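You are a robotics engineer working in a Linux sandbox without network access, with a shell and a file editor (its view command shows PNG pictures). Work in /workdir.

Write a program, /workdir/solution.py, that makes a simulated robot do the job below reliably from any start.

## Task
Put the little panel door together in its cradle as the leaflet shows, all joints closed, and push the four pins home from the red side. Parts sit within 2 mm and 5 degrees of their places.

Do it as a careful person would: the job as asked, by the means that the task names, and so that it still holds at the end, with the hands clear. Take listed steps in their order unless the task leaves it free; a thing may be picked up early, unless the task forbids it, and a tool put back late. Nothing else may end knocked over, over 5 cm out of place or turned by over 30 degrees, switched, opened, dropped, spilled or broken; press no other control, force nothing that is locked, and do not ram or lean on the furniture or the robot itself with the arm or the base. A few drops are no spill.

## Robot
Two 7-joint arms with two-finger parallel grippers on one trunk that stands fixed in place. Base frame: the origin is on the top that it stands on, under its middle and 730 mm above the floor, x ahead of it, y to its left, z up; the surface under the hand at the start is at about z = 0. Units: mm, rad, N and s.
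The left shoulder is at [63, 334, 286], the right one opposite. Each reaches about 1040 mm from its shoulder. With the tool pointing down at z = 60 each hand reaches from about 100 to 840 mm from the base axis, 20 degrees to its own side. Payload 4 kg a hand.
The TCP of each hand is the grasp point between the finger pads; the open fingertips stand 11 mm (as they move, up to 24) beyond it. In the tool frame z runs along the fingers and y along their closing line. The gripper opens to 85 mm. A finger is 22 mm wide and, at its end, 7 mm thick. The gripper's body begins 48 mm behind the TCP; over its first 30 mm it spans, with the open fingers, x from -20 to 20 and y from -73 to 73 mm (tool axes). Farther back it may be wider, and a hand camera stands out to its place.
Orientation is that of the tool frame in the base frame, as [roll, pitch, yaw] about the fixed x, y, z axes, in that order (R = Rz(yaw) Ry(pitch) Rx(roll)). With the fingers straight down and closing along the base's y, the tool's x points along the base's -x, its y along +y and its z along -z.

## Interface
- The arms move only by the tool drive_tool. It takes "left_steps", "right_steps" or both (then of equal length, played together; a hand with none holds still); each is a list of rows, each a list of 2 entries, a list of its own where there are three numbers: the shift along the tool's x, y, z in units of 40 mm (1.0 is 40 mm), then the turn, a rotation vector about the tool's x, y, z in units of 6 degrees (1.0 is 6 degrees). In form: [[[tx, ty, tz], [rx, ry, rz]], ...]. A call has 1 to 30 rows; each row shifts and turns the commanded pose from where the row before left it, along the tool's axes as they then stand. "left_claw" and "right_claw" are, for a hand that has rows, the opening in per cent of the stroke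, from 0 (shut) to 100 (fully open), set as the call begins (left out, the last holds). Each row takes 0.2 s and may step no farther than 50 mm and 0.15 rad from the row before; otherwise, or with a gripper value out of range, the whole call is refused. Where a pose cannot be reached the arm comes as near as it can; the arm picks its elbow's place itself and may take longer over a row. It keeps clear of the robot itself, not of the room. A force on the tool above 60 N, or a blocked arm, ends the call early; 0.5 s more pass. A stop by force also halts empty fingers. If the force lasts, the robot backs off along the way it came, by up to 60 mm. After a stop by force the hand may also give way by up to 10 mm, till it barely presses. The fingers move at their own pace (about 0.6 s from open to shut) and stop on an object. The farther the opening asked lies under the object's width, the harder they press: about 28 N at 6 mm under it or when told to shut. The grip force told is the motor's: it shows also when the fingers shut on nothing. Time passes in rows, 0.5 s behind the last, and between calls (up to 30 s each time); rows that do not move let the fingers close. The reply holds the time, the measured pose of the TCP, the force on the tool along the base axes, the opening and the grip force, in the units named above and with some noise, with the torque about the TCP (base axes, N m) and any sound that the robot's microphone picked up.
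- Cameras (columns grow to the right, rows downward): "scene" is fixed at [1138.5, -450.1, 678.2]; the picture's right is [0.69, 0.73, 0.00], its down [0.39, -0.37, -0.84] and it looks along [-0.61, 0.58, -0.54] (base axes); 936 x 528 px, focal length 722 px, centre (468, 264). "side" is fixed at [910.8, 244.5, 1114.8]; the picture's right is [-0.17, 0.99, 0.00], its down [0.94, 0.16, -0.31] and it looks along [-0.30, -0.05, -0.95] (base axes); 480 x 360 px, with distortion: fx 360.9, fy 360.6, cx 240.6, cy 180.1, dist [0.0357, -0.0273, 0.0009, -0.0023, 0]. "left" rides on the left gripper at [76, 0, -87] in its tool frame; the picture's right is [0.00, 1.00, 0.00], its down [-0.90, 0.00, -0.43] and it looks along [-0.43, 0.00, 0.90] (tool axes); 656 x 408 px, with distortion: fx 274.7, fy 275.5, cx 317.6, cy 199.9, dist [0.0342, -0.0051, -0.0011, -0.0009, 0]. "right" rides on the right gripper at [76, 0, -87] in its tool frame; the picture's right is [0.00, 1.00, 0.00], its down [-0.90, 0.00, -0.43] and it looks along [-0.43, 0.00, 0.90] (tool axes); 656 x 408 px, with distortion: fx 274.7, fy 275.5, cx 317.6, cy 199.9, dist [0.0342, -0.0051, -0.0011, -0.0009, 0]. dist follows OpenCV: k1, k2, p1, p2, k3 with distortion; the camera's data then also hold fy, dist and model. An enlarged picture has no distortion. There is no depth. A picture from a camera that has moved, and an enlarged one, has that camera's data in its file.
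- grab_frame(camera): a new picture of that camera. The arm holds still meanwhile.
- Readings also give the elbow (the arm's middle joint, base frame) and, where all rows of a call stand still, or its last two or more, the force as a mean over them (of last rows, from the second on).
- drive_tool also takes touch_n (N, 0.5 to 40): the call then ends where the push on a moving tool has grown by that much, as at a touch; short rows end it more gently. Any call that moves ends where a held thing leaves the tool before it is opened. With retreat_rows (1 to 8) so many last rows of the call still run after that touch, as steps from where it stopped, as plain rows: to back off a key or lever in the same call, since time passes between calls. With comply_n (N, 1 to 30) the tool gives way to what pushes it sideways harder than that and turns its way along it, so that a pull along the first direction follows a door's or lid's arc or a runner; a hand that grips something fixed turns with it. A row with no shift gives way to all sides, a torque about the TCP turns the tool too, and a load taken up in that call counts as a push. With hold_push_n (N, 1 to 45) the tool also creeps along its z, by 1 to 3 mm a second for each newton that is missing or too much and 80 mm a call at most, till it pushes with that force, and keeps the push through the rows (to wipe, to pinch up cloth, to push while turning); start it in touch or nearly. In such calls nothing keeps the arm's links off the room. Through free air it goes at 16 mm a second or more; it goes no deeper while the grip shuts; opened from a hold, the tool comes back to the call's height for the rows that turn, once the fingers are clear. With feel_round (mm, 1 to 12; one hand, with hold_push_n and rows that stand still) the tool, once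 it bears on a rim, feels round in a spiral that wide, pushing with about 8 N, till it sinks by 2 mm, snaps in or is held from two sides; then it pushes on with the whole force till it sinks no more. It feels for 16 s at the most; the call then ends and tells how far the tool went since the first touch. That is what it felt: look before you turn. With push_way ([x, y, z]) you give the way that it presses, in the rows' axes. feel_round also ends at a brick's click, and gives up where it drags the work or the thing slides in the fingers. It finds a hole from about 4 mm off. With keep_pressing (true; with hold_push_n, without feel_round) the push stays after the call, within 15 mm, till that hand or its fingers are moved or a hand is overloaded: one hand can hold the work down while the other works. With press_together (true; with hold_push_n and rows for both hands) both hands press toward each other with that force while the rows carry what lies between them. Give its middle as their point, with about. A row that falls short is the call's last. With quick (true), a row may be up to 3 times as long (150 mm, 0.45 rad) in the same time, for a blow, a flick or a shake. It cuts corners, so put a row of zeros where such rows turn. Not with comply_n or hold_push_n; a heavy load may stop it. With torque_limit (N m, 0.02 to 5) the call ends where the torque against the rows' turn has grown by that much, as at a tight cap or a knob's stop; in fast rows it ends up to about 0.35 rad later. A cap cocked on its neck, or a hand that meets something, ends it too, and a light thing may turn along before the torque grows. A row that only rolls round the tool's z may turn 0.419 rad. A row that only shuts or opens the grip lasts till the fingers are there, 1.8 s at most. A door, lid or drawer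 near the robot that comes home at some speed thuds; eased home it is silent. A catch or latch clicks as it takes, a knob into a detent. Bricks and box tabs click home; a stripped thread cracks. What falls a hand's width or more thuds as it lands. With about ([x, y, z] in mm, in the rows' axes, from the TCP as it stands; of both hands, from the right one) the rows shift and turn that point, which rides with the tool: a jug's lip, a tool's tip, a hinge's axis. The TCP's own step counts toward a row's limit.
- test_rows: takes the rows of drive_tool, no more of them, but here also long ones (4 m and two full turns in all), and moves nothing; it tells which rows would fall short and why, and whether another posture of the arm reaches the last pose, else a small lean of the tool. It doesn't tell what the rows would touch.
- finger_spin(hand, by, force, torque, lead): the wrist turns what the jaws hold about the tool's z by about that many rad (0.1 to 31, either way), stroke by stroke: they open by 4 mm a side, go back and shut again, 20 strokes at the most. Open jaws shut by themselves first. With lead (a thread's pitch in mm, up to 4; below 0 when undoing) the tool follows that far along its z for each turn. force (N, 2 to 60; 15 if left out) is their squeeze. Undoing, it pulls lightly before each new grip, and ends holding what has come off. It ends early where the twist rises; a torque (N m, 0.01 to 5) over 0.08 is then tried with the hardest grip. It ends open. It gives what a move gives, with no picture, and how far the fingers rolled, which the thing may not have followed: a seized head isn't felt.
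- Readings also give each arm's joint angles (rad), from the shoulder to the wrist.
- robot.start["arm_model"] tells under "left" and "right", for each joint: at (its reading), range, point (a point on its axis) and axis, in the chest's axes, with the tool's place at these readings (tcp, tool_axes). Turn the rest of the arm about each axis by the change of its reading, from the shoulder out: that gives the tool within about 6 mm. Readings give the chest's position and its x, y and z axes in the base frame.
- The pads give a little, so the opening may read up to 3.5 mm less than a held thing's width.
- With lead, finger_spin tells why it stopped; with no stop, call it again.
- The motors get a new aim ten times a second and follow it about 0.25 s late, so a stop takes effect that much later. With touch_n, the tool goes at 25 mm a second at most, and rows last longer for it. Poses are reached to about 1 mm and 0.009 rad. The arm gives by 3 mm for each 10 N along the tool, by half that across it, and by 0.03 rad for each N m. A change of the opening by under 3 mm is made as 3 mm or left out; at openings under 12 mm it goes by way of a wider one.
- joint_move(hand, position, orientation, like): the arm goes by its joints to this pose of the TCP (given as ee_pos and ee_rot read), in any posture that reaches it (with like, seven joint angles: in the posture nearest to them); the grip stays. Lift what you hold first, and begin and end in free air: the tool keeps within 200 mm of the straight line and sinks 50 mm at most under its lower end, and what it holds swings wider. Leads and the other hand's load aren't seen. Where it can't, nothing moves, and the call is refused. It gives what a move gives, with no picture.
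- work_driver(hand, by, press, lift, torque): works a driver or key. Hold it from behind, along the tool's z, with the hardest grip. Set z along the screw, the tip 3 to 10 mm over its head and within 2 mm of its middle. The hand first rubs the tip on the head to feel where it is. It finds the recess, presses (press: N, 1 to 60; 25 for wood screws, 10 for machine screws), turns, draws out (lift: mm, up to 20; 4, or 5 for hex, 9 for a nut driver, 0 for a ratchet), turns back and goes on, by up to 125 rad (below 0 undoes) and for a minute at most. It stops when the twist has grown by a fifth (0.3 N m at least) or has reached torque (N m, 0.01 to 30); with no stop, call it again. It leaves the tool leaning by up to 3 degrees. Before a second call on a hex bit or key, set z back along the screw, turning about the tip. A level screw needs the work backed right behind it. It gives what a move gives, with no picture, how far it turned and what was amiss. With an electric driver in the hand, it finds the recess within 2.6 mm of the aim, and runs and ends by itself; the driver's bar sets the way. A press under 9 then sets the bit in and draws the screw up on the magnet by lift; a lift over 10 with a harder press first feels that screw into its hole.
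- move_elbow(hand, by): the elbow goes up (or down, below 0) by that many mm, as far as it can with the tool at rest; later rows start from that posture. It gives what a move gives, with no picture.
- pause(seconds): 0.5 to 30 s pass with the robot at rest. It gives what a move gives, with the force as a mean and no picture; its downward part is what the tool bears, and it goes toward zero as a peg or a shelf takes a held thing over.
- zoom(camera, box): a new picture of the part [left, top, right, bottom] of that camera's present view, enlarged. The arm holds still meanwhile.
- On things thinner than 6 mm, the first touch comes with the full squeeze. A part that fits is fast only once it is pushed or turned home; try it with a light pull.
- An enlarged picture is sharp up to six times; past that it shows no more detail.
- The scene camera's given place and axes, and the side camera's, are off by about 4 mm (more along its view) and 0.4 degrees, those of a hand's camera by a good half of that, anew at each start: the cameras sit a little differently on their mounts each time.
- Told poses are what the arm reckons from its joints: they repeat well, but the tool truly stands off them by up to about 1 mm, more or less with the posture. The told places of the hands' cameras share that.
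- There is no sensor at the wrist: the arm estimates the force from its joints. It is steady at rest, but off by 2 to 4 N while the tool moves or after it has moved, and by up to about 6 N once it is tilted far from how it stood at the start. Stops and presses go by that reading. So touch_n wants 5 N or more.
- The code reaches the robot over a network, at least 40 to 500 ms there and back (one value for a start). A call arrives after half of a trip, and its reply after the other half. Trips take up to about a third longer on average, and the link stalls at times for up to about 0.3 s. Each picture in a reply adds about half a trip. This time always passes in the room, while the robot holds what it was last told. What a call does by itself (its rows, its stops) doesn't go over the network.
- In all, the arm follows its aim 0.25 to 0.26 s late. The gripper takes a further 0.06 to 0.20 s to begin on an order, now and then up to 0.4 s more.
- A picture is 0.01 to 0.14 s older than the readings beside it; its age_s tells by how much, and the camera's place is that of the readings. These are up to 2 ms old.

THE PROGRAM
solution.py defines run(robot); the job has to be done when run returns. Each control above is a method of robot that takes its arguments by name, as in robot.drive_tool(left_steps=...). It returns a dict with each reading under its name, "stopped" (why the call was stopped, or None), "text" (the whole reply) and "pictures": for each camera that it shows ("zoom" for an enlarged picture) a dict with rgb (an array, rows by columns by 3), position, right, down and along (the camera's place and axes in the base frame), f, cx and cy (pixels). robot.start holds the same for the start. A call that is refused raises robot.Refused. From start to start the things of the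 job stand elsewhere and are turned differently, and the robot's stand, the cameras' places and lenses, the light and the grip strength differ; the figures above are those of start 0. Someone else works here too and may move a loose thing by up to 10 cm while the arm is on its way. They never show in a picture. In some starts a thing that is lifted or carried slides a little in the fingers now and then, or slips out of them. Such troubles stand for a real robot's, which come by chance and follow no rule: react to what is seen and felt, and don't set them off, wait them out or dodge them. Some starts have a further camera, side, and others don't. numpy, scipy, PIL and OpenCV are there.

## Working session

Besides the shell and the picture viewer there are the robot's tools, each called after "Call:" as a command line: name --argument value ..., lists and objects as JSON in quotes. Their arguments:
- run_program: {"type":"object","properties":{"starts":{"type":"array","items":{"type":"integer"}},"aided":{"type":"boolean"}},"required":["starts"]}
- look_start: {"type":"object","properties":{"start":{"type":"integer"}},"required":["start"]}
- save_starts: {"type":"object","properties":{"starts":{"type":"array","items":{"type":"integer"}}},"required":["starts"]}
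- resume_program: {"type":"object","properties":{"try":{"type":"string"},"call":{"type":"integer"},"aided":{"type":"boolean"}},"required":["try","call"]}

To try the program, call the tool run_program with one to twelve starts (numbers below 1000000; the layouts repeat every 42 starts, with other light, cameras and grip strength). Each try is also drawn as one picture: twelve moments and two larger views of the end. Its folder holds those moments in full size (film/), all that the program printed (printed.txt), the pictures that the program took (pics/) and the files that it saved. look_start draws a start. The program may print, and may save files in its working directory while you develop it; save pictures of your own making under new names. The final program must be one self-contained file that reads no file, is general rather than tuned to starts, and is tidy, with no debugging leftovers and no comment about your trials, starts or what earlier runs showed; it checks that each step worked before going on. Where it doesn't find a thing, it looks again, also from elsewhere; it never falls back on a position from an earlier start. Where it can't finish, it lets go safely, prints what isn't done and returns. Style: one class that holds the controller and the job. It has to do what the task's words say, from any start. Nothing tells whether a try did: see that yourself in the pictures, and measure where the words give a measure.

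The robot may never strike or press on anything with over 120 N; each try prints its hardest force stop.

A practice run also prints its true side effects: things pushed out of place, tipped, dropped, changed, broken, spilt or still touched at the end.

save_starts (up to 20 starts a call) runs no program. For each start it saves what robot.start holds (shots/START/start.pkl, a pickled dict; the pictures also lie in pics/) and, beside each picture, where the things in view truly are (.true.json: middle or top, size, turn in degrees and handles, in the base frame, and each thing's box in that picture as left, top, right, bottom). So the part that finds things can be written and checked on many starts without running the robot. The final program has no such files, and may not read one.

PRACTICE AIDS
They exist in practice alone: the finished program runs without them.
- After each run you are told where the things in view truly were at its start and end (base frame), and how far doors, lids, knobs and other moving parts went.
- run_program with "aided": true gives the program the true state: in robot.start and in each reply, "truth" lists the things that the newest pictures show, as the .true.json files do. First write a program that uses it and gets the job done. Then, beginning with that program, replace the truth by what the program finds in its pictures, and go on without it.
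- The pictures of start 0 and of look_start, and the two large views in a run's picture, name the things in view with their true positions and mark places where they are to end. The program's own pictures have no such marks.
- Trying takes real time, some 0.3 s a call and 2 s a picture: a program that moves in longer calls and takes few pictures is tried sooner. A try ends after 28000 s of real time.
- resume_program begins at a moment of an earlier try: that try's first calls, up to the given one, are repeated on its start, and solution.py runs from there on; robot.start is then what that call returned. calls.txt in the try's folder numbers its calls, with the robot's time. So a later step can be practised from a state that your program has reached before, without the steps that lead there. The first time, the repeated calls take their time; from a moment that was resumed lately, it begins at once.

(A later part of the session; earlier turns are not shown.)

```bash
cd /workdir && cat dev/f_survey.py dev/g_plan.py
```

```text
    def looks_round(self, hand, centre, radius, distance, lean, headings):
        """Pictures of a place from these compass headings, each leaning that many degrees off the vertical."""
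        ways = [turn(h * DEG * Z) @ (np.sin(lean * DEG), 0, np.cos(lean * DEG)) for h in headings]
        return [view for view in (self.look(hand, centre, radius, distance, way) for way in ways) if view]

    def screens(self, *leave_out):
        return boxes_of([t for t in self.things if not among(t, leave_out)])

    def nearer_hand(self, point):
        return min(HANDS, key=lambda hand: np.linalg.norm(point - self.arms[hand].shoulder))

    def use(self, hand):
        """Gets the other hand out of this one's way."""
        self.park(other_hand(hand))

    # ------------------------------------------------------------ the survey

    def find_landmarks(self):
        """Finds the cradle, the two boards and the leaflet in wide pictures."""
        rounds = [("left", (560, 480), (540, 180), (380, 250)), ("right", (520, -110), (290, -170)),
                  ("left", (700, 300), (450, 650), (450, 0)), ("right", (450, 60), (600, -300), (200, -350))]
        found, views = {}, {hand: [] for hand in HANDS}
        for number, (hand, *spots) in enumerate(rounds):
            self.use(hand)
            views[hand] += [v for v in (self.look(hand, np.r_[spot, 0], 900, 500) for spot in spots) if v]
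            for kind in LANDMARK_EDGES:
                if kind not in found and (number or kind != "stile board"):
                    best = find_standing(kind, views[hand], list(found.values()))
                    log(kind, hand, vars(best).get("share"), best.score)
                    if best.score > (4.5 if kind == "leaflet" else 6) and best.share > 0.52:
                        found[kind] = best
            if len(found) == len(LANDMARK_EDGES):
                return found
        raise Stuck("cannot find the " + " or the ".join(set(LANDMARK_EDGES) - set(found)))

    def align_camera(self, hand, mark):
        """Finds how the camera truly sits on the hand, from pictures of a landmark at three rolls of the wrist."""
        poses = pose(pointing_down(np.arange(12) * 30 * DEG), mark.T[:3, 3] + 270 * Z)
        rolls, views = postures(self.arms[hand], poses, 0)[0][:, 6], []
        for roll in np.array([2.3, 0.2, -1.9]) * np.sign(self.joints(hand)[6]):
            if self.travel_to_any(hand, poses, 3 * np.abs(rolls - roll)):
                views.append(self.shoot(hand, mark.T[:3, 3] + 30 * Z, 170))
        if len(views) < 3:
            views += self.looks_round(hand, mark.T[:3, 3] + 30 * Z, 170, 330, 25, (90, 180, 270))
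        options = [thing(mark.kind, mark.T @ pose(turn(angle * Z))) for angle in (0, np.pi)]
        for option in options:
            option.fix = calibrate(option, views, self.screens(mark))
            for view in views:
                view.T = view.told @ option.fix
            option.share = edge_support([option], views, self.screens(mark))[0]
        best = max(options, key=lambda option: option.share)
        log("calibrated", hand, [o.share for o in options], best.fix[:3, 3])
        mark.T, self.mount_fix[hand] = best.T, best.fix
        for view in views:
            view.T = view.told @ best.fix
        return views

    def inspect(self, hand, part, views):
        """Looks at a stile or rail till it is clear what it is and where its groove lies."""
        length = part.T[:3, 0 if part.kind == "stile" else 2]
        sides = [s * axis for axis in part.T[:3, :3].T for s in (1, -1) if abs(axis @ length) < 0.5 and abs(axis[2]) < 0.75]
        sides.sort(key=lambda side: side @ (part.T[:3, 3] - self.arms[hand].shoulder))
        ways = [(unit(side * (1, 1, 0)) + slant * length) * (1, 1, 0) + rise * Z
                for rise, slant in ((1.1, 0), (1.4, 0.8), (1.4, -0.8)) for side in sides]
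        views = list(views) if part.kind == "stile" else []
        while True:
            best, lead = identify(part, views, self.screens(part))
            log("identify", best.kind, best.T[:3, 3], best.T[:3, 2], lead, len(views))
            if lead > 1.2 and len(views) > 1 or not ways:
                break
            view = self.look(hand, part.T[:3, 3], part.shape.radius + 20, 230, ways.pop(0))
            if view:
                views.append(view)
                fit([part], views, self.screens(part), loose(part, 1.5, 1.5))
        vars(part).update(vars(best))

    def missing(self):
        """How many of each family of parts are still to be found."""
        lack = Counter(family(place.kind) for step in self.steps for place in step)
        return lack - Counter(family(t.kind) for t in self.things)

    def forget(self, part):
        self.things = [t for t in self.things if t is not part]

    def update(self, hand, views, centre, families):
        """Forgets the loose parts that the views show to be gone, and finds missing ones of these families."""
        for part in [part for part in self.loose_parts() if np.linalg.norm(part.T[:3, 3] - centre) < 220]:
            seen, screens = thing(part.kind, part.T), self.screens(part)
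            if refit([seen], views, screens, [loose(part, 2, 2)]) < 0.3 and edge_support([part], views, screens)[1] > 40:
                log("gone", part.kind, part.T[:3, 3])
                self.forget(part)
                families = [*families, family(part.kind)]
        before = len(self.things)
        for name in ("panel", "stile", "rail", "pin"):
            if name == "panel" and name in families and self.missing()[name]:
                self.things += find_panels(self.boards[1], views, self.things)
            lack = self.missing()[name] * (name in families)
            if lack and name == "pin":
                self.things += find_pins(lack, views, self.things)
            elif lack:
                self.things += find_wooden("end rail" if name == "rail" else name, lack, views, self.things, centre, 450)
        self.unknown_height = LYING
        for part in self.things[before:]:
            log("found", part.kind, part.T[:3, 3], part.share, part.amount, part.colour)
            if family(part.kind) in ("stile", "rail"):
                self.inspect(hand, part, views)

    def search(self, near, families, most=20, views=None):
        """Looks for missing parts round near and then further afield; tells whether any turned up."""
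        start, end = (board.T[:3, 3] for board in self.boards)
        side = 190 * unit(np.cross(Z, end - start))
        spots = [start + along * (end - start) + across * side
                 for along, across in product(np.linspace(-0.25, 1.25, 6), (-1, 0, 1))]
        near, lack = near * (1, 1, 0), self.missing().total()
        spots = sorted((s for s in spots if np.linalg.norm(s - near) > 90), key=lambda s: np.linalg.norm(s - near))
        views = views or {hand: [] for hand in HANDS}
        for spot in [near, *spots][:most]:
            if not set(families) & set(self.missing()):
                break
            hand, self.unknown_height = self.nearer_hand(spot), UPRIGHT
            log("search", hand, spot, self.missing())
            self.use(hand)
            more = self.looks_round(hand, spot + 15 * Z, 190, 340, 25, range(30, 360, 72 if spot is near else 120))
            views[hand] = (views[hand] + more)[-9:]
            keep("search", (views[hand], [(t.kind, t.T) for t in self.things], spot))
            self.update(hand, views[hand], spot, families)
        return self.missing().total() < lack

    def fence_in(self, leaflet):
        """Keeps the arms off the wall behind the leaflet, and off whatever lies beyond the two boards."""
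        start, end = (board.T[:3, 3] for board in self.boards)
        along, back = unit(end - start), leaflet.T[:3, 1]
        axes = np.array([back, np.cross(Z, along), *(board.T[:3, k] for board in self.boards for k in (0, 1))])
        back = unit(np.round(0.7 * axes @ back) @ axes * (1, 1, 0))
        self.walls = np.array([wall(leaflet.T[:3, 3], back, 310), wall(start, -along, 400, TALLEST),
                               wall(end, along, 400, TALLEST)])

    def survey(self):
        """Finds everything that the job needs."""
        for hand in HANDS:
            self.move(hand, shifted(self.tool(hand), max(0, 340 - self.tool(hand)[2, 3]) * Z))
        marks = self.find_landmarks()
        self.things, self.cradle = list(marks.values()), marks["cradle"]
        self.boards = marks["stile board"], marks["rail board"]
        self.fence_in(marks["leaflet"])
        for hand, mark, board, families in (("right", self.boards[0], self.boards[0], ("stile", "pin")),
                                            ("left", self.cradle, self.boards[1], ("panel", "rail"))):
            self.unknown_height = UPRIGHT
            self.use(hand)
            self.align_camera(hand, mark)
            views = self.looks_round(hand, board.T[:3, 3] + 15 * Z, 265, 410, 23, range(0, 360, 60))
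            fit([board], views, self.screens(board), freedom(*STANDING))
            keep("board", (views, [(t.kind, t.T) for t in self.things]))
            self.update(hand, views, board.T[:3, 3], families)
            self.search(board.T[:3, 3], families, 5, {hand: views, other_hand(hand): []})

    def find_door(self, hand):
        """Finds the cradle anew, with all that stands in it."""
        door, middle = [self.cradle, *self.placed_parts()], self.cradle.T[:3, 3]
        self.move(hand, shifted(self.tool(hand), 90 * Z))
        self.unknown_height = TALLEST
        views = self.looks_round(hand, middle, 330, 520, 18, (0, 120, 240)) + [self.overview(middle, 330)]
        self.unknown_height = LYING
        found = find_standing("cradle", views, [t for t in self.things if not among(t, door)])
        log("door found", vars(found).get("T"), found.score, vars(found).get("share"))
        if found.score < 4:
            raise Stuck("cannot find the cradle again")
        nudge(door, step_to(self.cradle.T, found.T))

    # ------------------------------------------------------------ planning

    def placed_parts(self):
        return [place.part for step in self.steps for place in step if place.part]

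    def loose_parts(self):
        return [t for t in self.things if t.kind in GRASPS and not among(t, self.placed_parts())]

    def stop_at(self, place):
        """A place in the door as the end of a leg: the bottom stile's goes by the cradle, the others by that stile."""
        first = self.steps[0][0]
        door = self.cradle.T if place is first or not first.part else first.part.T @ inverse(first.T)
        return stop_on(door @ place.T, door[:3, :3] @ place.out * (place.depth + HOVER), place=place)

    def access(self, hand, part, stop, other=None, crowd=NO_BOXES):
        """For each grasp, the best tool pose to take the part at this stop or to leave it there, and its cost.

        The part comes or goes along the vector stop.out; the open hand comes or goes along its own axis.
        Given the access at the leg's other end, only the grasps that are best there are weighed.
        """
        table = other.table if other else GRASPS[part.kind]
        costs = other.total if other else table.cost
        wanted = np.argsort(costs)[:min(150 if other and not stop.place else len(costs), np.isfinite(costs).sum())]
        fixed = np.concatenate([self.obstacles(hand, part), crowd])
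        poses = (stop.T @ np.array(part.shape.same))[None] @ table.G[wanted, None]
        wrist = poses[..., :3, 3] - self.arms[hand].hand * poses[..., :3, 2]
        possible = (wrist[..., 2] > 50) & (poses[..., 2, 2] < (0.6 if stop.aloft else 0.1))
        possible &= np.linalg.norm(wrist - self.arms[hand].shoulder, axis=-1) < self.arms[hand].upper + self.arms[hand].fore
        cost, posture = np.full(poses.shape[:2], np.inf), np.zeros(poses.shape[:2] + (7,))
        for width in np.unique(table.width[wanted]):
            i, j = np.nonzero(possible & (table.width[wanted] == width)[:, None])
            shut, wide = hand_boxes(width), hand_boxes(width + 7)
            room = np.full(len(i), 12.0)
            for boxes, back, share, slack in ((wide[[0, 6]], 0, 0, 0), (wide, 0, 0, 0), (shut, 0, 0, 0), (wide, 30, 0, 1),
                                              (wide, 65, 0, 2), (wide, BACK, 0, 12), (shut, 0, 0.3, 0),
                                              (shut, 0, 0.65, 1), (shut, 0, 1, 2)):
                if len(i):
                    tool = shifted(poses[i, j] @ pose(p=-back * Z), share * stop.out)
                    room = np.minimum(room, clearance(placed(tool, boxes), fixed, 12 + slack) - slack)
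                    i, j, room = (a[room > self.least_room] for a in (i, j, room))
            if len(i):
                at = poses[i, j]
                posture[i, j], cost[i, j] = self.reach(
                    hand, np.stack([at, at @ pose(p=-BACK * Z), shifted(at, stop.out)], 1), fixed)
                cost[i, j] += 4 * np.exp((0.8 - room) / 1.5) + 0.1 * (12 - room) + self.blindness(hand, stop, at)
                for tool in self.failed[hand]:
                    cost[i, j] += 4 * (np.linalg.norm(apply(at, [0 * Z, -60 * Z, 60 * X]) - apply(tool, [0 * Z, -60 * Z, 60 * X]),
                                                      axis=-1).max(-1) < 25)
        best = (np.arange(len(wanted)), cost.argmin(1))
        found = Record(hand=hand, stop=stop, table=table, cost=np.full(len(costs), np.inf), tool=np.zeros((len(costs), 4, 4)),
                       q=np.zeros((len(costs), 7)))
        found.cost[wanted], found.tool[wanted], found.q[wanted] = cost[best], poses[best], posture[best]
        found.total = table.cost + found.cost
        return found

    def blindness(self, hand, stop, tools):
        """The cost of tool poses from which the camera cannot see the part's leading end go in."""
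        if not stop.place:
            return 0.0
        if stop.place.kind in ("stile", "panel"):
            return 1.5 * (1 + tools[:, 2, 2])
        tip = apply(stop.T, (0, 0, -PIN_END if stop.place.kind == "pin" else -RAIL_END))
        p = apply(inverse(tools @ self.mount[hand]), [tip, tip - 30 * unit(stop.out)])
        off = np.abs(np.arctan2(p[..., 1], p[..., 2]) + 5 * DEG) / DEG
        return np.clip((off[:, 0] - 22) / 10, 0, 3) + np.clip((off[:, 1] - 32) / 4, 0, 6)

    @np.errstate(invalid="ignore")
    def leg(self, part, take, put):
        """The best grasp for one hand's move of the part from one stop to the next."""
        k = (take.total + put.cost).argmin()
        ends = [Record(**vars(end.stop), tool=end.tool[k], q=end.q[k]) for end in (take, put)]
        return Record(part=part, hand=take.hand, cost=take.total[k] + put.cost[k], take=ends[0], put=ends[1],
                      width=take.table.width[k], terms=(take.total[k] - take.cost[k], take.cost[k], put.cost[k]))

    def stop_of(self, part):
        """Where the part lies, with the way along which it lifts clear of what is round it."""
        if part.out is not None:
            return stop_on(part.T, part.out)
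        fixed = self.screens(part)
        upright = max((s * part.T[:3, k] for k in range(3) for s in (1, -1)), key=lambda axis: axis[2])
        ways = [upright if part.kind == "panel" else Z] + [unit(Z + lean * turn(k * np.pi / 4 * Z) @ X)
                                                           for lean in (0.3, 0.8) for k in range(8)]
        here, rise = clearance(boxes_of([part]), fixed), np.arange(4, 200, 6.0)
        options = []
        for way in ways:
            gaps = clearance(placed(shifted(part.T, rise[:, None] * way), part.shape.boxes), fixed)
            end = next(iter(np.nonzero((gaps > 15) & (rise > 50))[0]), len(rise) - 1)
            options.append((max(min(here, 0) - gaps[:end + 1].min() - 1, 0), rise[end] * way))
        snag, out = min(options, key=lambda option: option[0])
        return stop_on(part.T, out, snag=snag)

    def takes(self, part):
        """Each hand's access to the part where it lies."""
        stop = self.stop_of(part)
        return [self.access(hand, part, stop) for hand in HANDS]

    def rests(self, part, tipped=False, others=0):
        """For each way to lay the part on a board or its rack, the roomiest stop, or so many other free ones."""
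        form, length, rng = part.shape, X if part.kind == "stile" else Z, np.random.default_rng(0)
        for at in PANEL_STANDS if part.kind == "panel" and not (tipped or others) else ():
            T = self.boards[1].T @ pose(p=at) @ PANEL_IN_STAND
            if clearance(placed(T, form.boxes), self.screens(part, self.boards[1])) > 0:
                yield stop_on(T, 60 * Z)
        levels = (0,) if part.kind == "pin" or tipped else (0, 1)
        for board, level, (up, tip), yaw in product(self.boards, levels, RESTS_ON[part.kind], np.arange(12) * 30 * DEG):
            R, under = turn(yaw * Z) @ frame(up, length).T, board.shape.boxes[level]
            slack = under[3, :2] - 12 - 15 * tipped - 0.45 * form.radius * np.abs(R @ length)[:2]
            if slack.min() < 0 or bool(tip) != tipped:
                continue
            spots = list(product(*(np.linspace(-s, s, 1 + int(s / 10)) for s in slack), [under[3, 2]]))
            poses = board.T @ pose(R, under[:3, 3] + spots - (form.corners @ R[2]).min() * Z)
            around = np.concatenate([self.screens(part, board), boxes_of([board])[level + 1:]])
            room = clearance(placed(poses, form.boxes), around, 60)
            free = np.nonzero(room > 10)[0]
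            best = free[np.argsort(0.04 * np.linalg.norm(poses[free, :3, 3], axis=1) - room[free])]
            edge = pose(p=(-18 * np.sign(tip), -9, 0))
            for i in rng.permutation(best[1:])[:others] if others else best[:1]:
                yield stop_on(poses[i] @ edge @ pose(turn(tip * DEG * Z)) @ inverse(edge), 55 * Z, after=poses[i])

    def meetings(self, part):
        """Stops in the air where one hand can pass a stile to the other."""
        for ahead, yaw, roll in product((480, 600), np.arange(6) * 30 * DEG, np.arange(8) * 45 * DEG):
            if part.kind == "stile":
                yield stop_on(pose(turn(yaw * Z) @ turn(roll * X), (ahead, 0, 370)), Z, aloft=True)

    def detours(self, part, takes, puts, stops):
        """Plans in two legs by way of one of the stops."""
        for stop in stops:
            lying = stop_on(stop.after, stop.out, aloft=stop.aloft)
            seconds = [self.leg(part, self.access(put.hand, part, lying, put), put) for put in puts]
            for second, take in product(sorted(seconds, key=lambda leg: leg.cost)[:2], takes):
                if np.isfinite(second.cost) and not (stop.aloft and take.hand == second.hand):
                    crowd = NO_BOXES
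                    if stop.aloft:
                        crowd = grown(np.concatenate([
                            placed(second.take.tool @ pose(p=-np.arange(0, BACK + 1, 50)[:, None] * Z),
                                   hand_boxes(second.width + 45)).reshape(-1, 4, 4),
                            link_boxes(self.arms[second.hand], second.take.q)]), 15)
                    yield [self.leg(part, take, self.access(take.hand, part, stop, take, crowd)), second]

    def present_hold(self, hand):
        """The access to a part that the hand holds already."""
        hold, free = self.held[hand], np.zeros(1)
        return Record(hand=hand, stop=stop_on(hold.part.T, Z), cost=free, total=free,
                      tool=self.tool(hand)[None], q=self.joints(hand)[None],
                      table=Record(G=inverse(hold.in_tool)[None], width=np.array([hold.width]), cost=free))

    def plan(self, places):
        """The cheapest legs that bring a part to one of the places, or None."""
        def cost(legs):
            return sum(leg.cost + 2 for leg in legs) + 3 * legs[0].take.snag

        stops = [self.stop_at(place) for place in places]
        for self.least_room in ROOMS:
            takes = [(self.held[hand].part, [self.present_hold(hand)]) for hand in HANDS if self.held[hand]]
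            takes = takes or [(part, self.takes(part)) for part in self.loose_parts()
                              if any(place.kind == part.kind for place in places)]
            plans = [[self.leg(part, take, self.access(take.hand, part, stop, take))] for part, options in takes
                     for take, stop in product(options, stops) if stop.place.kind == part.kind]
            for limit, ways, *more in ((11, self.rests), (30, self.meetings), (22, self.rests, True),
                                       (30, self.rests, False, 4), (30, self.rests, True, 4)):
                for part, options in takes:
                    options = [take for take in options if np.isfinite(take.cost).any()]
                    if options and min(map(cost, plans), default=np.inf) > limit:
                        puts = [self.access(hand, part, stop) for hand, stop in product(HANDS, stops)
                                if stop.place.kind == part.kind]
                        plans += self.detours(part, options, puts, ways(part, *more))
            if np.isfinite(min(map(cost, plans), default=np.inf)):
                return min(plans, key=cost)
        return None

    def plan_aside(self, part, takes):
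        """The cheapest leg that lays the part on a board, as a list of one, or None."""
        legs = [self.leg(part, take, self.access(take.hand, part, stop, take))
                for take, stop in product(takes, self.rests(part))]
        return sorted((leg for leg in legs if np.isfinite(leg.cost)), key=lambda leg: leg.cost)[:1]
```

```bash
cd /workdir && sed -n 1,300p dev/h_job.py
```

```text
    # ------------------------------------------------------------ measuring a part

    def overview(self, centre, radius):
        """A view from the scene camera, enlarged round the ball that is given."""
        robot = [placed(self.tool(hand), hand_boxes(self.opening(hand))) for hand in HANDS]
        robot += [link_boxes(self.arms[hand], self.joints(hand)) for hand in HANDS]
        picture = self.zoom("scene", camera_pose(self.lens["scene"]), centre, radius)
        return view_of(picture, self.mount_fix["scene"], np.concatenate(robot))

    def register(self, view, parts):
        """Corrects the scene camera's pose by these parts in its view; tells whether they show well enough."""
        seen, screens = [thing(part.kind, part.T) for part in parts], self.screens(*parts)
        for shift, angle in ((2, 0.15),) if self.registered else ((9, 0.4), (3, 0.4)):
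            fit(seen, [view], screens, freedom(shift, angle))
        share, amount = edge_support(seen, [view], screens)
        log("  scene", step_to(parts[0].T, seen[0].T), share, amount)
        view.T = parts[0].T @ inverse(seen[0].T) @ view.T
        if share < 0.55 or amount < 60:
            return False
        self.mount_fix["scene"], self.registered = inverse(view.told) @ view.T, True
        return True

    def sight(self, hand, part, place, freedoms):
        """Measures the door, and a part at or near its place in it; returns the views, or None if the door is not there."""
        door = [self.cradle, *self.placed_parts()]
        middle, radius, screens = part.T[:3, 3], part.shape.radius + 45, self.screens(*door)
        own = self.shoot(hand, middle, radius)
        far = self.overview((middle + self.stop_at(place).T[:3, 3]) / 2, radius + 50)
        blind = self.registered and edge_support(door, [own], screens)[1] < 40
        views = [own, far] if blind else [own]
        dbg = self.cradle.T
        share = refit(door, views, screens, [freedom((s, s, 0.7), (0.1, 0.1, s / 5)) for s in (1.5, 7)], 0.6)
        log("  door", step_to(dbg, self.cradle.T), edge_support(door, views, screens), blind)
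        if share < DOUBTFUL:
            picture("own", own, self.things)
            return None
        if not blind and self.register(far, door):
            views.append(far)
        if door[1:]:
            fit(door[1:], views, self.screens(*door[1:]),
                freedom((0.4, 0.3, 0.15), (0.4, 0.05, 0.1), self.cradle.T[:3, :3]), search=False)
        dbg = part.T
        keep("sight", (views, part.kind, part.T, [(t.kind, t.T) for t in self.things if t is not part], self.tool(hand), freedoms))
        part.share = refit([part], views, self.screens(part), freedoms, 0.8)
        log("  part", step_to(dbg, part.T), [edge_support([part], [v], self.screens(part)) for v in views])
        picture("own", own, self.things), picture("far", far, self.things)
        if self.held[hand]:
            self.held[hand].in_tool = inverse(self.tool(hand)) @ part.T
        return views

    def depth_in(self, hand, place):
        """How deep the held pin is in its hole, allowing for how far the door has leant or slid away before it."""
        stop, door = self.stop_at(place), self.placed_parts()
        seen, at = [thing(part.kind, part.T) for part in door], stop.T[:3, 3]
        views = [self.shoot(hand, at, 75)] + [self.overview(at, 120)] * self.registered
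        keep("depth", (views, [(t.kind, t.T) for t in door], self.screens(*door), at, self.cradle.T))
        share = refit(seen, views, self.screens(*door), [freedom((0.4, slide, 0.5), (lean, 0.05, lean / 4), self.cradle.T[:3, :3])
                                                         for slide, lean in ((0.5, 0.3), (1.5, 2.2), (5, 2.2))], 1)
        off = self.held[hand].part.T[:3, 3] - apply(seen[0].T @ inverse(door[0].T), at)
        log("  depth", place.depth - off @ unit(stop.out), "nominal", place.depth - (self.held[hand].part.T[:3, 3] - at) @ unit(stop.out), share, truths(self)[:80])
        return place.depth - off @ unit(stop.out) if share > DOUBTFUL else 0.0

    def slides(self, hand, *sizes):
        """Freedoms of a part between the hand's pads, each by so many mm and degrees."""
        return [freedom((size, 0.4, size), (0.4, size, 0.4), self.tool(hand)[:3, :3]) for size in sizes]

    def nearest_as(self, part, T):
        """The pose that stands for T by the part's symmetry and is nearest to the part's own."""
        if part.kind == "pin":
            return pose(turn(np.cross(part.T[:3, 2], T[:3, 2])) @ part.T[:3, :3], T[:3, 3])
        return min((T @ same for same in part.shape.same), key=lambda option: apart(option, part.T)[1])

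    def offsets(self, part, place):
        """How far the part's ends stand proud of their places, and how far they lie aside of its way in."""
        stop = self.stop_at(place)
        size = np.abs(part.shape.corners).max(0)
        ends = np.array([-1, 1])[:, None] * size * (size == size.max())
        off = apply(part.T, ends) - apply(self.nearest_as(part, stop.T), ends)
        proud = off @ unit(stop.out)
        return proud, np.linalg.norm(off - proud[:, None] * unit(stop.out), axis=1)

    def misfit(self, part, place, short=0.0):
        """How far the part's ends lie, at the most, from where they belong that far short of its place."""
        proud, aside = self.offsets(part, place)
        return max(np.abs(proud - short).max(), 0.5 * (aside.max() - 1.5))

    # ------------------------------------------------------------ taking and leaving

    def settle(self, hand, T):
        """Takes out what the joints' friction has left of a move to T."""
        for _ in range(3):
            distance, angle = apart(self.tool(hand), T)
            if distance > 0.35 or angle > 0.003:
                self.move(hand, between(self.tool(hand), T, 0.8 if distance < 1.5 else 1), 10)

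    def advance(self, hand, T, pace, force):
        """Goes toward T at pace mm a row till the push has grown by force, and eases off; returns the distance left."""
        distance, angle = apart(self.tool(hand), T)
        rows = int(np.ceil(max(distance / pace, angle / 0.05, 1)))
        finished = self.drive(hand, between(self.tool(hand), T, np.arange(1, rows + 1) / rows), touch_n=force)
        left = apart(self.tool(hand), T)[0]
        log("    advance", finished, left, self.force(hand), self.opening(hand))
        if finished and left > 2:
            self.drive(hand, between(T, self.tool(hand), [0.3, 0.6, 0.9]), start=T)
        return left

    def roomy_opening(self, hand, part, T, width):
        """The widest opening at which the hand can come to T or leave it."""
        fixed, way = self.obstacles(hand, part), T @ pose(p=-np.arange(0, 70, 15)[:, None] * Z)
        openings = width + np.arange(7, 24, 2)
        gaps = np.array([clearance(placed(way, hand_boxes(opening)), fixed).min() for opening in openings])
        return openings[gaps >= min(gaps[0] - 0.3, 3)].max()

    def holding(self, hand):
        """Whether the part is still between the fingers."""
        return bool(self.held[hand]) and self.opening(hand) > 0.4 * self.held[hand].width

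    def gripping(self, hand):
        """Whether the part is held by the faces that were meant."""
        return bool(self.held[hand]) and abs(self.opening(hand) - self.held[hand].width) < 3.5

    def release(self, hand):
        """Opens the hand and draws it back along its axis."""
        hold, self.held[hand] = self.held[hand], None
        self.set_opening(hand, self.roomy_opening(hand, hold.part, self.tool(hand), max(hold.width, self.opening(hand))))
        self.move(hand, self.tool(hand) @ pose(p=-BACK * Z), 20)

    def look_again(self, hand, part, enough):
        """Measures the part from the open hand behind it; tells whether it still lies about where it did."""
        views, screens = [self.shoot(hand, part.T[:3, 3], part.shape.radius + 25)], self.screens(part)
        dbg = part.T
        keep("hover", (views, part.kind, part.T, screens))
        angle = min(1 / DEG / part.shape.radius, 3)
        share = refit([part], views, screens, [freedom((s, s, 0.7), (angle, angle, s * angle)) for s in (2, 5)], 0.65)
        log("hover", part.kind, step_to(dbg, part.T), share, edge_support([part], views, screens)[1], colour_support(part, views, screens))
        picture("hover", views[0], self.things)
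        if share > (0.35 if self.doubted else enough):
            return True
        self.doubted = True
        self.forget(part)
        return False

    def take(self, leg):
        """Grasps the part and lifts it clear; tells whether it is in the hand."""
        hand, part, giver = leg.hand, leg.part, other_hand(leg.hand)
        if not leg.take.aloft:
            self.use(hand)
        if not self.travel(hand, leg.take.tool @ pose(p=-BACK * Z), leg.take.q):
            return False
        self.set_opening(hand, leg.width + 45)
        grasp = inverse(self.nearest_as(part, leg.take.T)) @ leg.take.tool
        if not self.look_again(hand, part, 0.58):
            return False
        self.set_opening(hand, self.roomy_opening(hand, part, part.T @ grasp, leg.width))
        self.advance(hand, part.T @ grasp @ pose(p=-45 * Z), 5, 12)
        if not self.look_again(hand, part, 0.42):
            self.move(hand, part.T @ grasp @ pose(p=-BACK * Z), 20)
            return False
        seen, T = part.T, part.T @ grasp
        self.settle(hand, T @ pose(p=-45 * Z))
        if self.advance(hand, T, 4, 10) < 4:
            self.set_opening(hand, 0)
        log("closed", step_to(T, self.tool(hand)), self.opening(hand), self.force(hand))
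        in_tool = inverse(self.tool(hand)) @ seen
        in_tool[1, 3] = (inverse(T) @ seen)[1, 3]
        self.held[hand] = Record(part=part, in_tool=in_tool, width=leg.width)
        if not self.gripping(hand):
            self.release(hand)
            return False
        if leg.take.aloft:
            self.release(giver)
            self.park(giver)
        part.out, self.doubted = None, False
        self.move(hand, shifted(self.tool(hand), leg.take.out), 12)
        return self.gripping(hand)

    def tool_for(self, hand, T):
        """The tool's pose that holds its part at T."""
        return self.nearest_as(self.held[hand].part, T) @ inverse(self.held[hand].in_tool)

    def set_down(self, leg):
        """Lays the part on a board, feeling for it."""
        hand, part = leg.hand, leg.part
        refit([part], [self.shoot(hand, part.T[:3, 3], part.shape.radius + 25)], self.screens(part), self.slides(hand, 3, 10))
        self.held[hand].in_tool = inverse(self.tool(hand)) @ part.T
        T = self.tool_for(hand, leg.put.T)
        self.move(hand, shifted(T, leg.put.out - 15 * Z))
        if self.advance(hand, shifted(T, 6 * Z), 4, 8) < 3:
            self.advance(hand, shifted(T, -4 * Z), 1, 6)
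        if not self.holding(hand):
            return False
        self.release(hand)
        part.T = shifted(leg.put.after @ inverse(leg.put.T) @ self.nearest_as(part, leg.put.T),
                         (part.T - leg.put.T)[:3, 3] * (1, 1, 0))
        return True

    def put_down(self, hand):
        """Frees the hand: lays its part on a board, or failing that lowers it onto what is under it."""
        for leg in self.plan_aside(self.held[hand].part, [self.present_hold(hand)]) if self.holding(hand) else ():
            if self.travel(hand, shifted(leg.put.tool, leg.put.out), leg.put.q) and self.set_down(leg):
                return
        if self.holding(hand):
            self.advance(hand, shifted(self.tool(hand), -self.tool(hand)[2, 3] * Z), 5, 6)
        self.release(hand)

    def easiest(self, runs, tolls, fixed, opening, least):
        """Of runs of tool poses, the easiest that leaves the hand that much room: its hand, number, posture and cost."""
        free = np.nonzero(clearance(placed(runs, hand_boxes(opening)), fixed, 5).min(1) > least)[0]
        options = [Record(hand=hand, number=i, q=q, cost=cost + tolls[i]) for hand in HANDS if len(free)
                   for i, q, cost in zip(free, *self.reach(hand, runs[free], fixed))]
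        return min(options, key=lambda option: option.cost, default=Record(number=0, cost=np.inf))

    def ways_to_drag(self, part):
        """Spots on the part's top with level shifts and turns about them, first those that make it easiest to pick up.

        A panel is turned by the fingers; another part only swivels where it would brush against something.
        """
        fixed, start, body, rated = self.screens(part), part.T, part.shape.boxes[-(part.kind == "panel")], []
        size, shares, panel = body[3, :3], np.linspace(0, 1, 7)[:, None], part.kind == "panel"
        for offset, length, k in product((0,) if panel else (0, 0.4, -0.4, 0.8, -0.8), (45, 90), range(12)):
            spot = apply(start, body[:3, 3] + offset * size * (size == size.max()))
            spot, way = spot + Z * (size / np.maximum(np.abs(start[2, :3]), 0.01)).min(), length * turn(k * 30 * DEG * Z) @ X
            for angle in (0, 20, -20, 40, -40):
                path = pose(turn(shares * angle * DEG * Z), spot + shares * way) @ shifted(start, -spot)
                gaps = clearance(placed(shifted(path, 3 * Z), part.shape.boxes), fixed)
                if gaps.min() > min(gaps[0], 0) - 1 - abs(angle) / 5 and gaps[-1] > min(gaps[0], 0) - 1:
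                    part.T = path[-1]
                    ease = self.plan_scoop(part).cost if panel else min(
                        take.total[take.tool[:, 2, 2] < -0.62].min(initial=np.inf) for take in self.takes(part))
                    rated.append((min(ease, 30 + np.linalg.norm(part.T[:3, 3]) / 20) + length / 60 + abs(angle) / 10
                                  + 2 * abs(offset) + self.off_table(part.T[:3, 3]) / 10, spot, way, angle * DEG * panel))
                    if not panel:
                        break
        part.T = start
        return [entry[1:] for entry in sorted(rated, key=lambda entry: entry[0])]

    def drag(self, part):
        """Draws a part that cannot be picked up to a better place, under the tips of the fingers."""
        leans = np.array([(0, 0, 0)] + [lean * DEG * turn(k * 30 * DEG * Z) @ X for lean in (20, 38) for k in range(12)])
        turns, opening = (turn(leans)[:, None] @ pointing_down(np.arange(12) * 30 * DEG)).reshape(-1, 3, 3), 0.0
        if part.kind == "panel":
            along, opening = part.T[:3, 2], 60.0
            turns = np.array([frame(turn(lean * DEG * along) @ (along[2] * along - Z), sign * along)
                              for lean, sign in product((0, 20, -20, 38, -38), (1, -1))])
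        shares = np.linspace(0, 1, 16)[:, None]
        for spot, way, angle in self.ways_to_drag(part):
            moves = pose(turn(1.5 * angle * shares * Z), spot + 1.15 * shares * way) @ pose(p=-spot)
            runs = moves @ pose(turns, spot - fingertip(opening) * turns[:, :, 2])[:, None]
            runs = np.concatenate([shifted(runs[:, :1], 60 * Z), runs, shifted(runs[:, -1:], 60 * Z)], 1)
            best = self.easiest(runs[:, [0, 1, 4, 7, 10, 13, 16, 17]], 10 * turns[:, 2, 2], self.obstacles("left", part), opening, 3)
            log("DRAG", part.kind, spot, way, angle / DEG, best.cost)
            if np.isfinite(best.cost):
                hand, (start, *run, _) = best.hand, runs[best.number]
                self.use(hand)
                self.set_opening(hand, opening)
                if self.travel(hand, start, best.q):
                    self.advance(hand, shifted(run[0], -12 * Z), 3, 6)
                    spy(self, "drag", spot)
                    self.drive(hand, run, start=run[0], hold_push_n=8, push_way=list(-run[0][2, :3]))
                    log("  dragged", self.reading["stopped"], self.tool(hand)[:3, 3] - run[0][:3, 3], self.force(hand))
                    spy(self, "drag", spot)
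                    self.move(hand, shifted(self.tool(hand), 60 * Z), 15)
                    part.T = shifted(part.T, way)
                    return

    def backstops(self, panel, end):
        """Paths along which a level panel can be pushed by this end till its other end lies flat against a side face."""
        ahead, shares = end[:3, 2], np.linspace(0, 1, 8)[:, None]
        corners = apply(end, [(side * 45.6, 0, PANEL_LENGTH) for side in (-1, 1)])
        for B, k, sign in product(boxes_of([self.cradle, *self.boards]), (0, 1), (1, -1)):
            inward = sign * B[:3, k]
            if end[2, 1] < 0.997 or ahead @ inward < np.cos(30 * DEG) or abs(end[2, 3] - B[2, 3]) > B[3, 2] - 1:
                continue
            corner = corners[(corners @ inward).argmax()]
            length = ((B[:3, 3] - corner) @ inward - B[3, k]) / (ahead @ inward)
            angle, pivot = np.arcsin(np.cross(ahead, inward)[2]), corner + length * ahead
            path = np.r_[shifted(end, shares * length * ahead), pose(turn(shares * angle * Z), pivot) @ shifted(end, -corner)]
            touch = apply(path[-1], [(x, 0, PANEL_LENGTH) for x in (-12, 12)] + [(0, 0, PANEL_LENGTH)])
            touch[2] += (pivot - touch[2]) * (abs(angle) > 5 * DEG)
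            if (-4 < length < 130 and np.abs((touch - B[:3, 3]) @ B[:3, 1 - k]).max() < B[3, 1 - k]
                    and clearance(placed(shifted(path @ inverse(end) @ panel.T, 3 * Z), panel.shape.boxes),
                                  self.screens(panel)).min() > -4):
                yield path, abs(length) / 50 + 8 * abs(angle)

    def plan_scoop(self, panel):
        """The best way to tip a flat panel up: with a finger well under a raised end, or against a backstop."""
        ways, tolls, fixed = [], [], self.obstacles("left", panel)
        for end in (end for end in panel.T @ PANEL_ENDS if end[2, 1] > 0):
            options = [(np.repeat([end], 16, 0), slope, 7.0, 8 * slope) for slope in (25 * DEG, 38 * DEG)]
            options += [(path, 68 * DEG, 2.0, 4 + toll) for path, toll in self.backstops(panel, end)]
            for (path, slope, bite, toll), aside, roll in product(options, (0, 10, -10), (0, np.pi)):
                ways.append((path @ pose(p=aside * X), slope, roll, bite))
                tolls.append(toll + abs(aside) / 5)
        runs = np.array([scooping(*way)[[0, 0, 1, 4, 8, 12, 16, 20, 26, 32, 38, -1]] for way in ways])
        runs[:, 0] = runs[:, 0] @ pose(p=-BACK * Z)
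        best = self.easiest(runs, np.array(tolls), fixed, SCOOP_OPENING, -1.0)
        best.way = ways[best.number]
        return best
```

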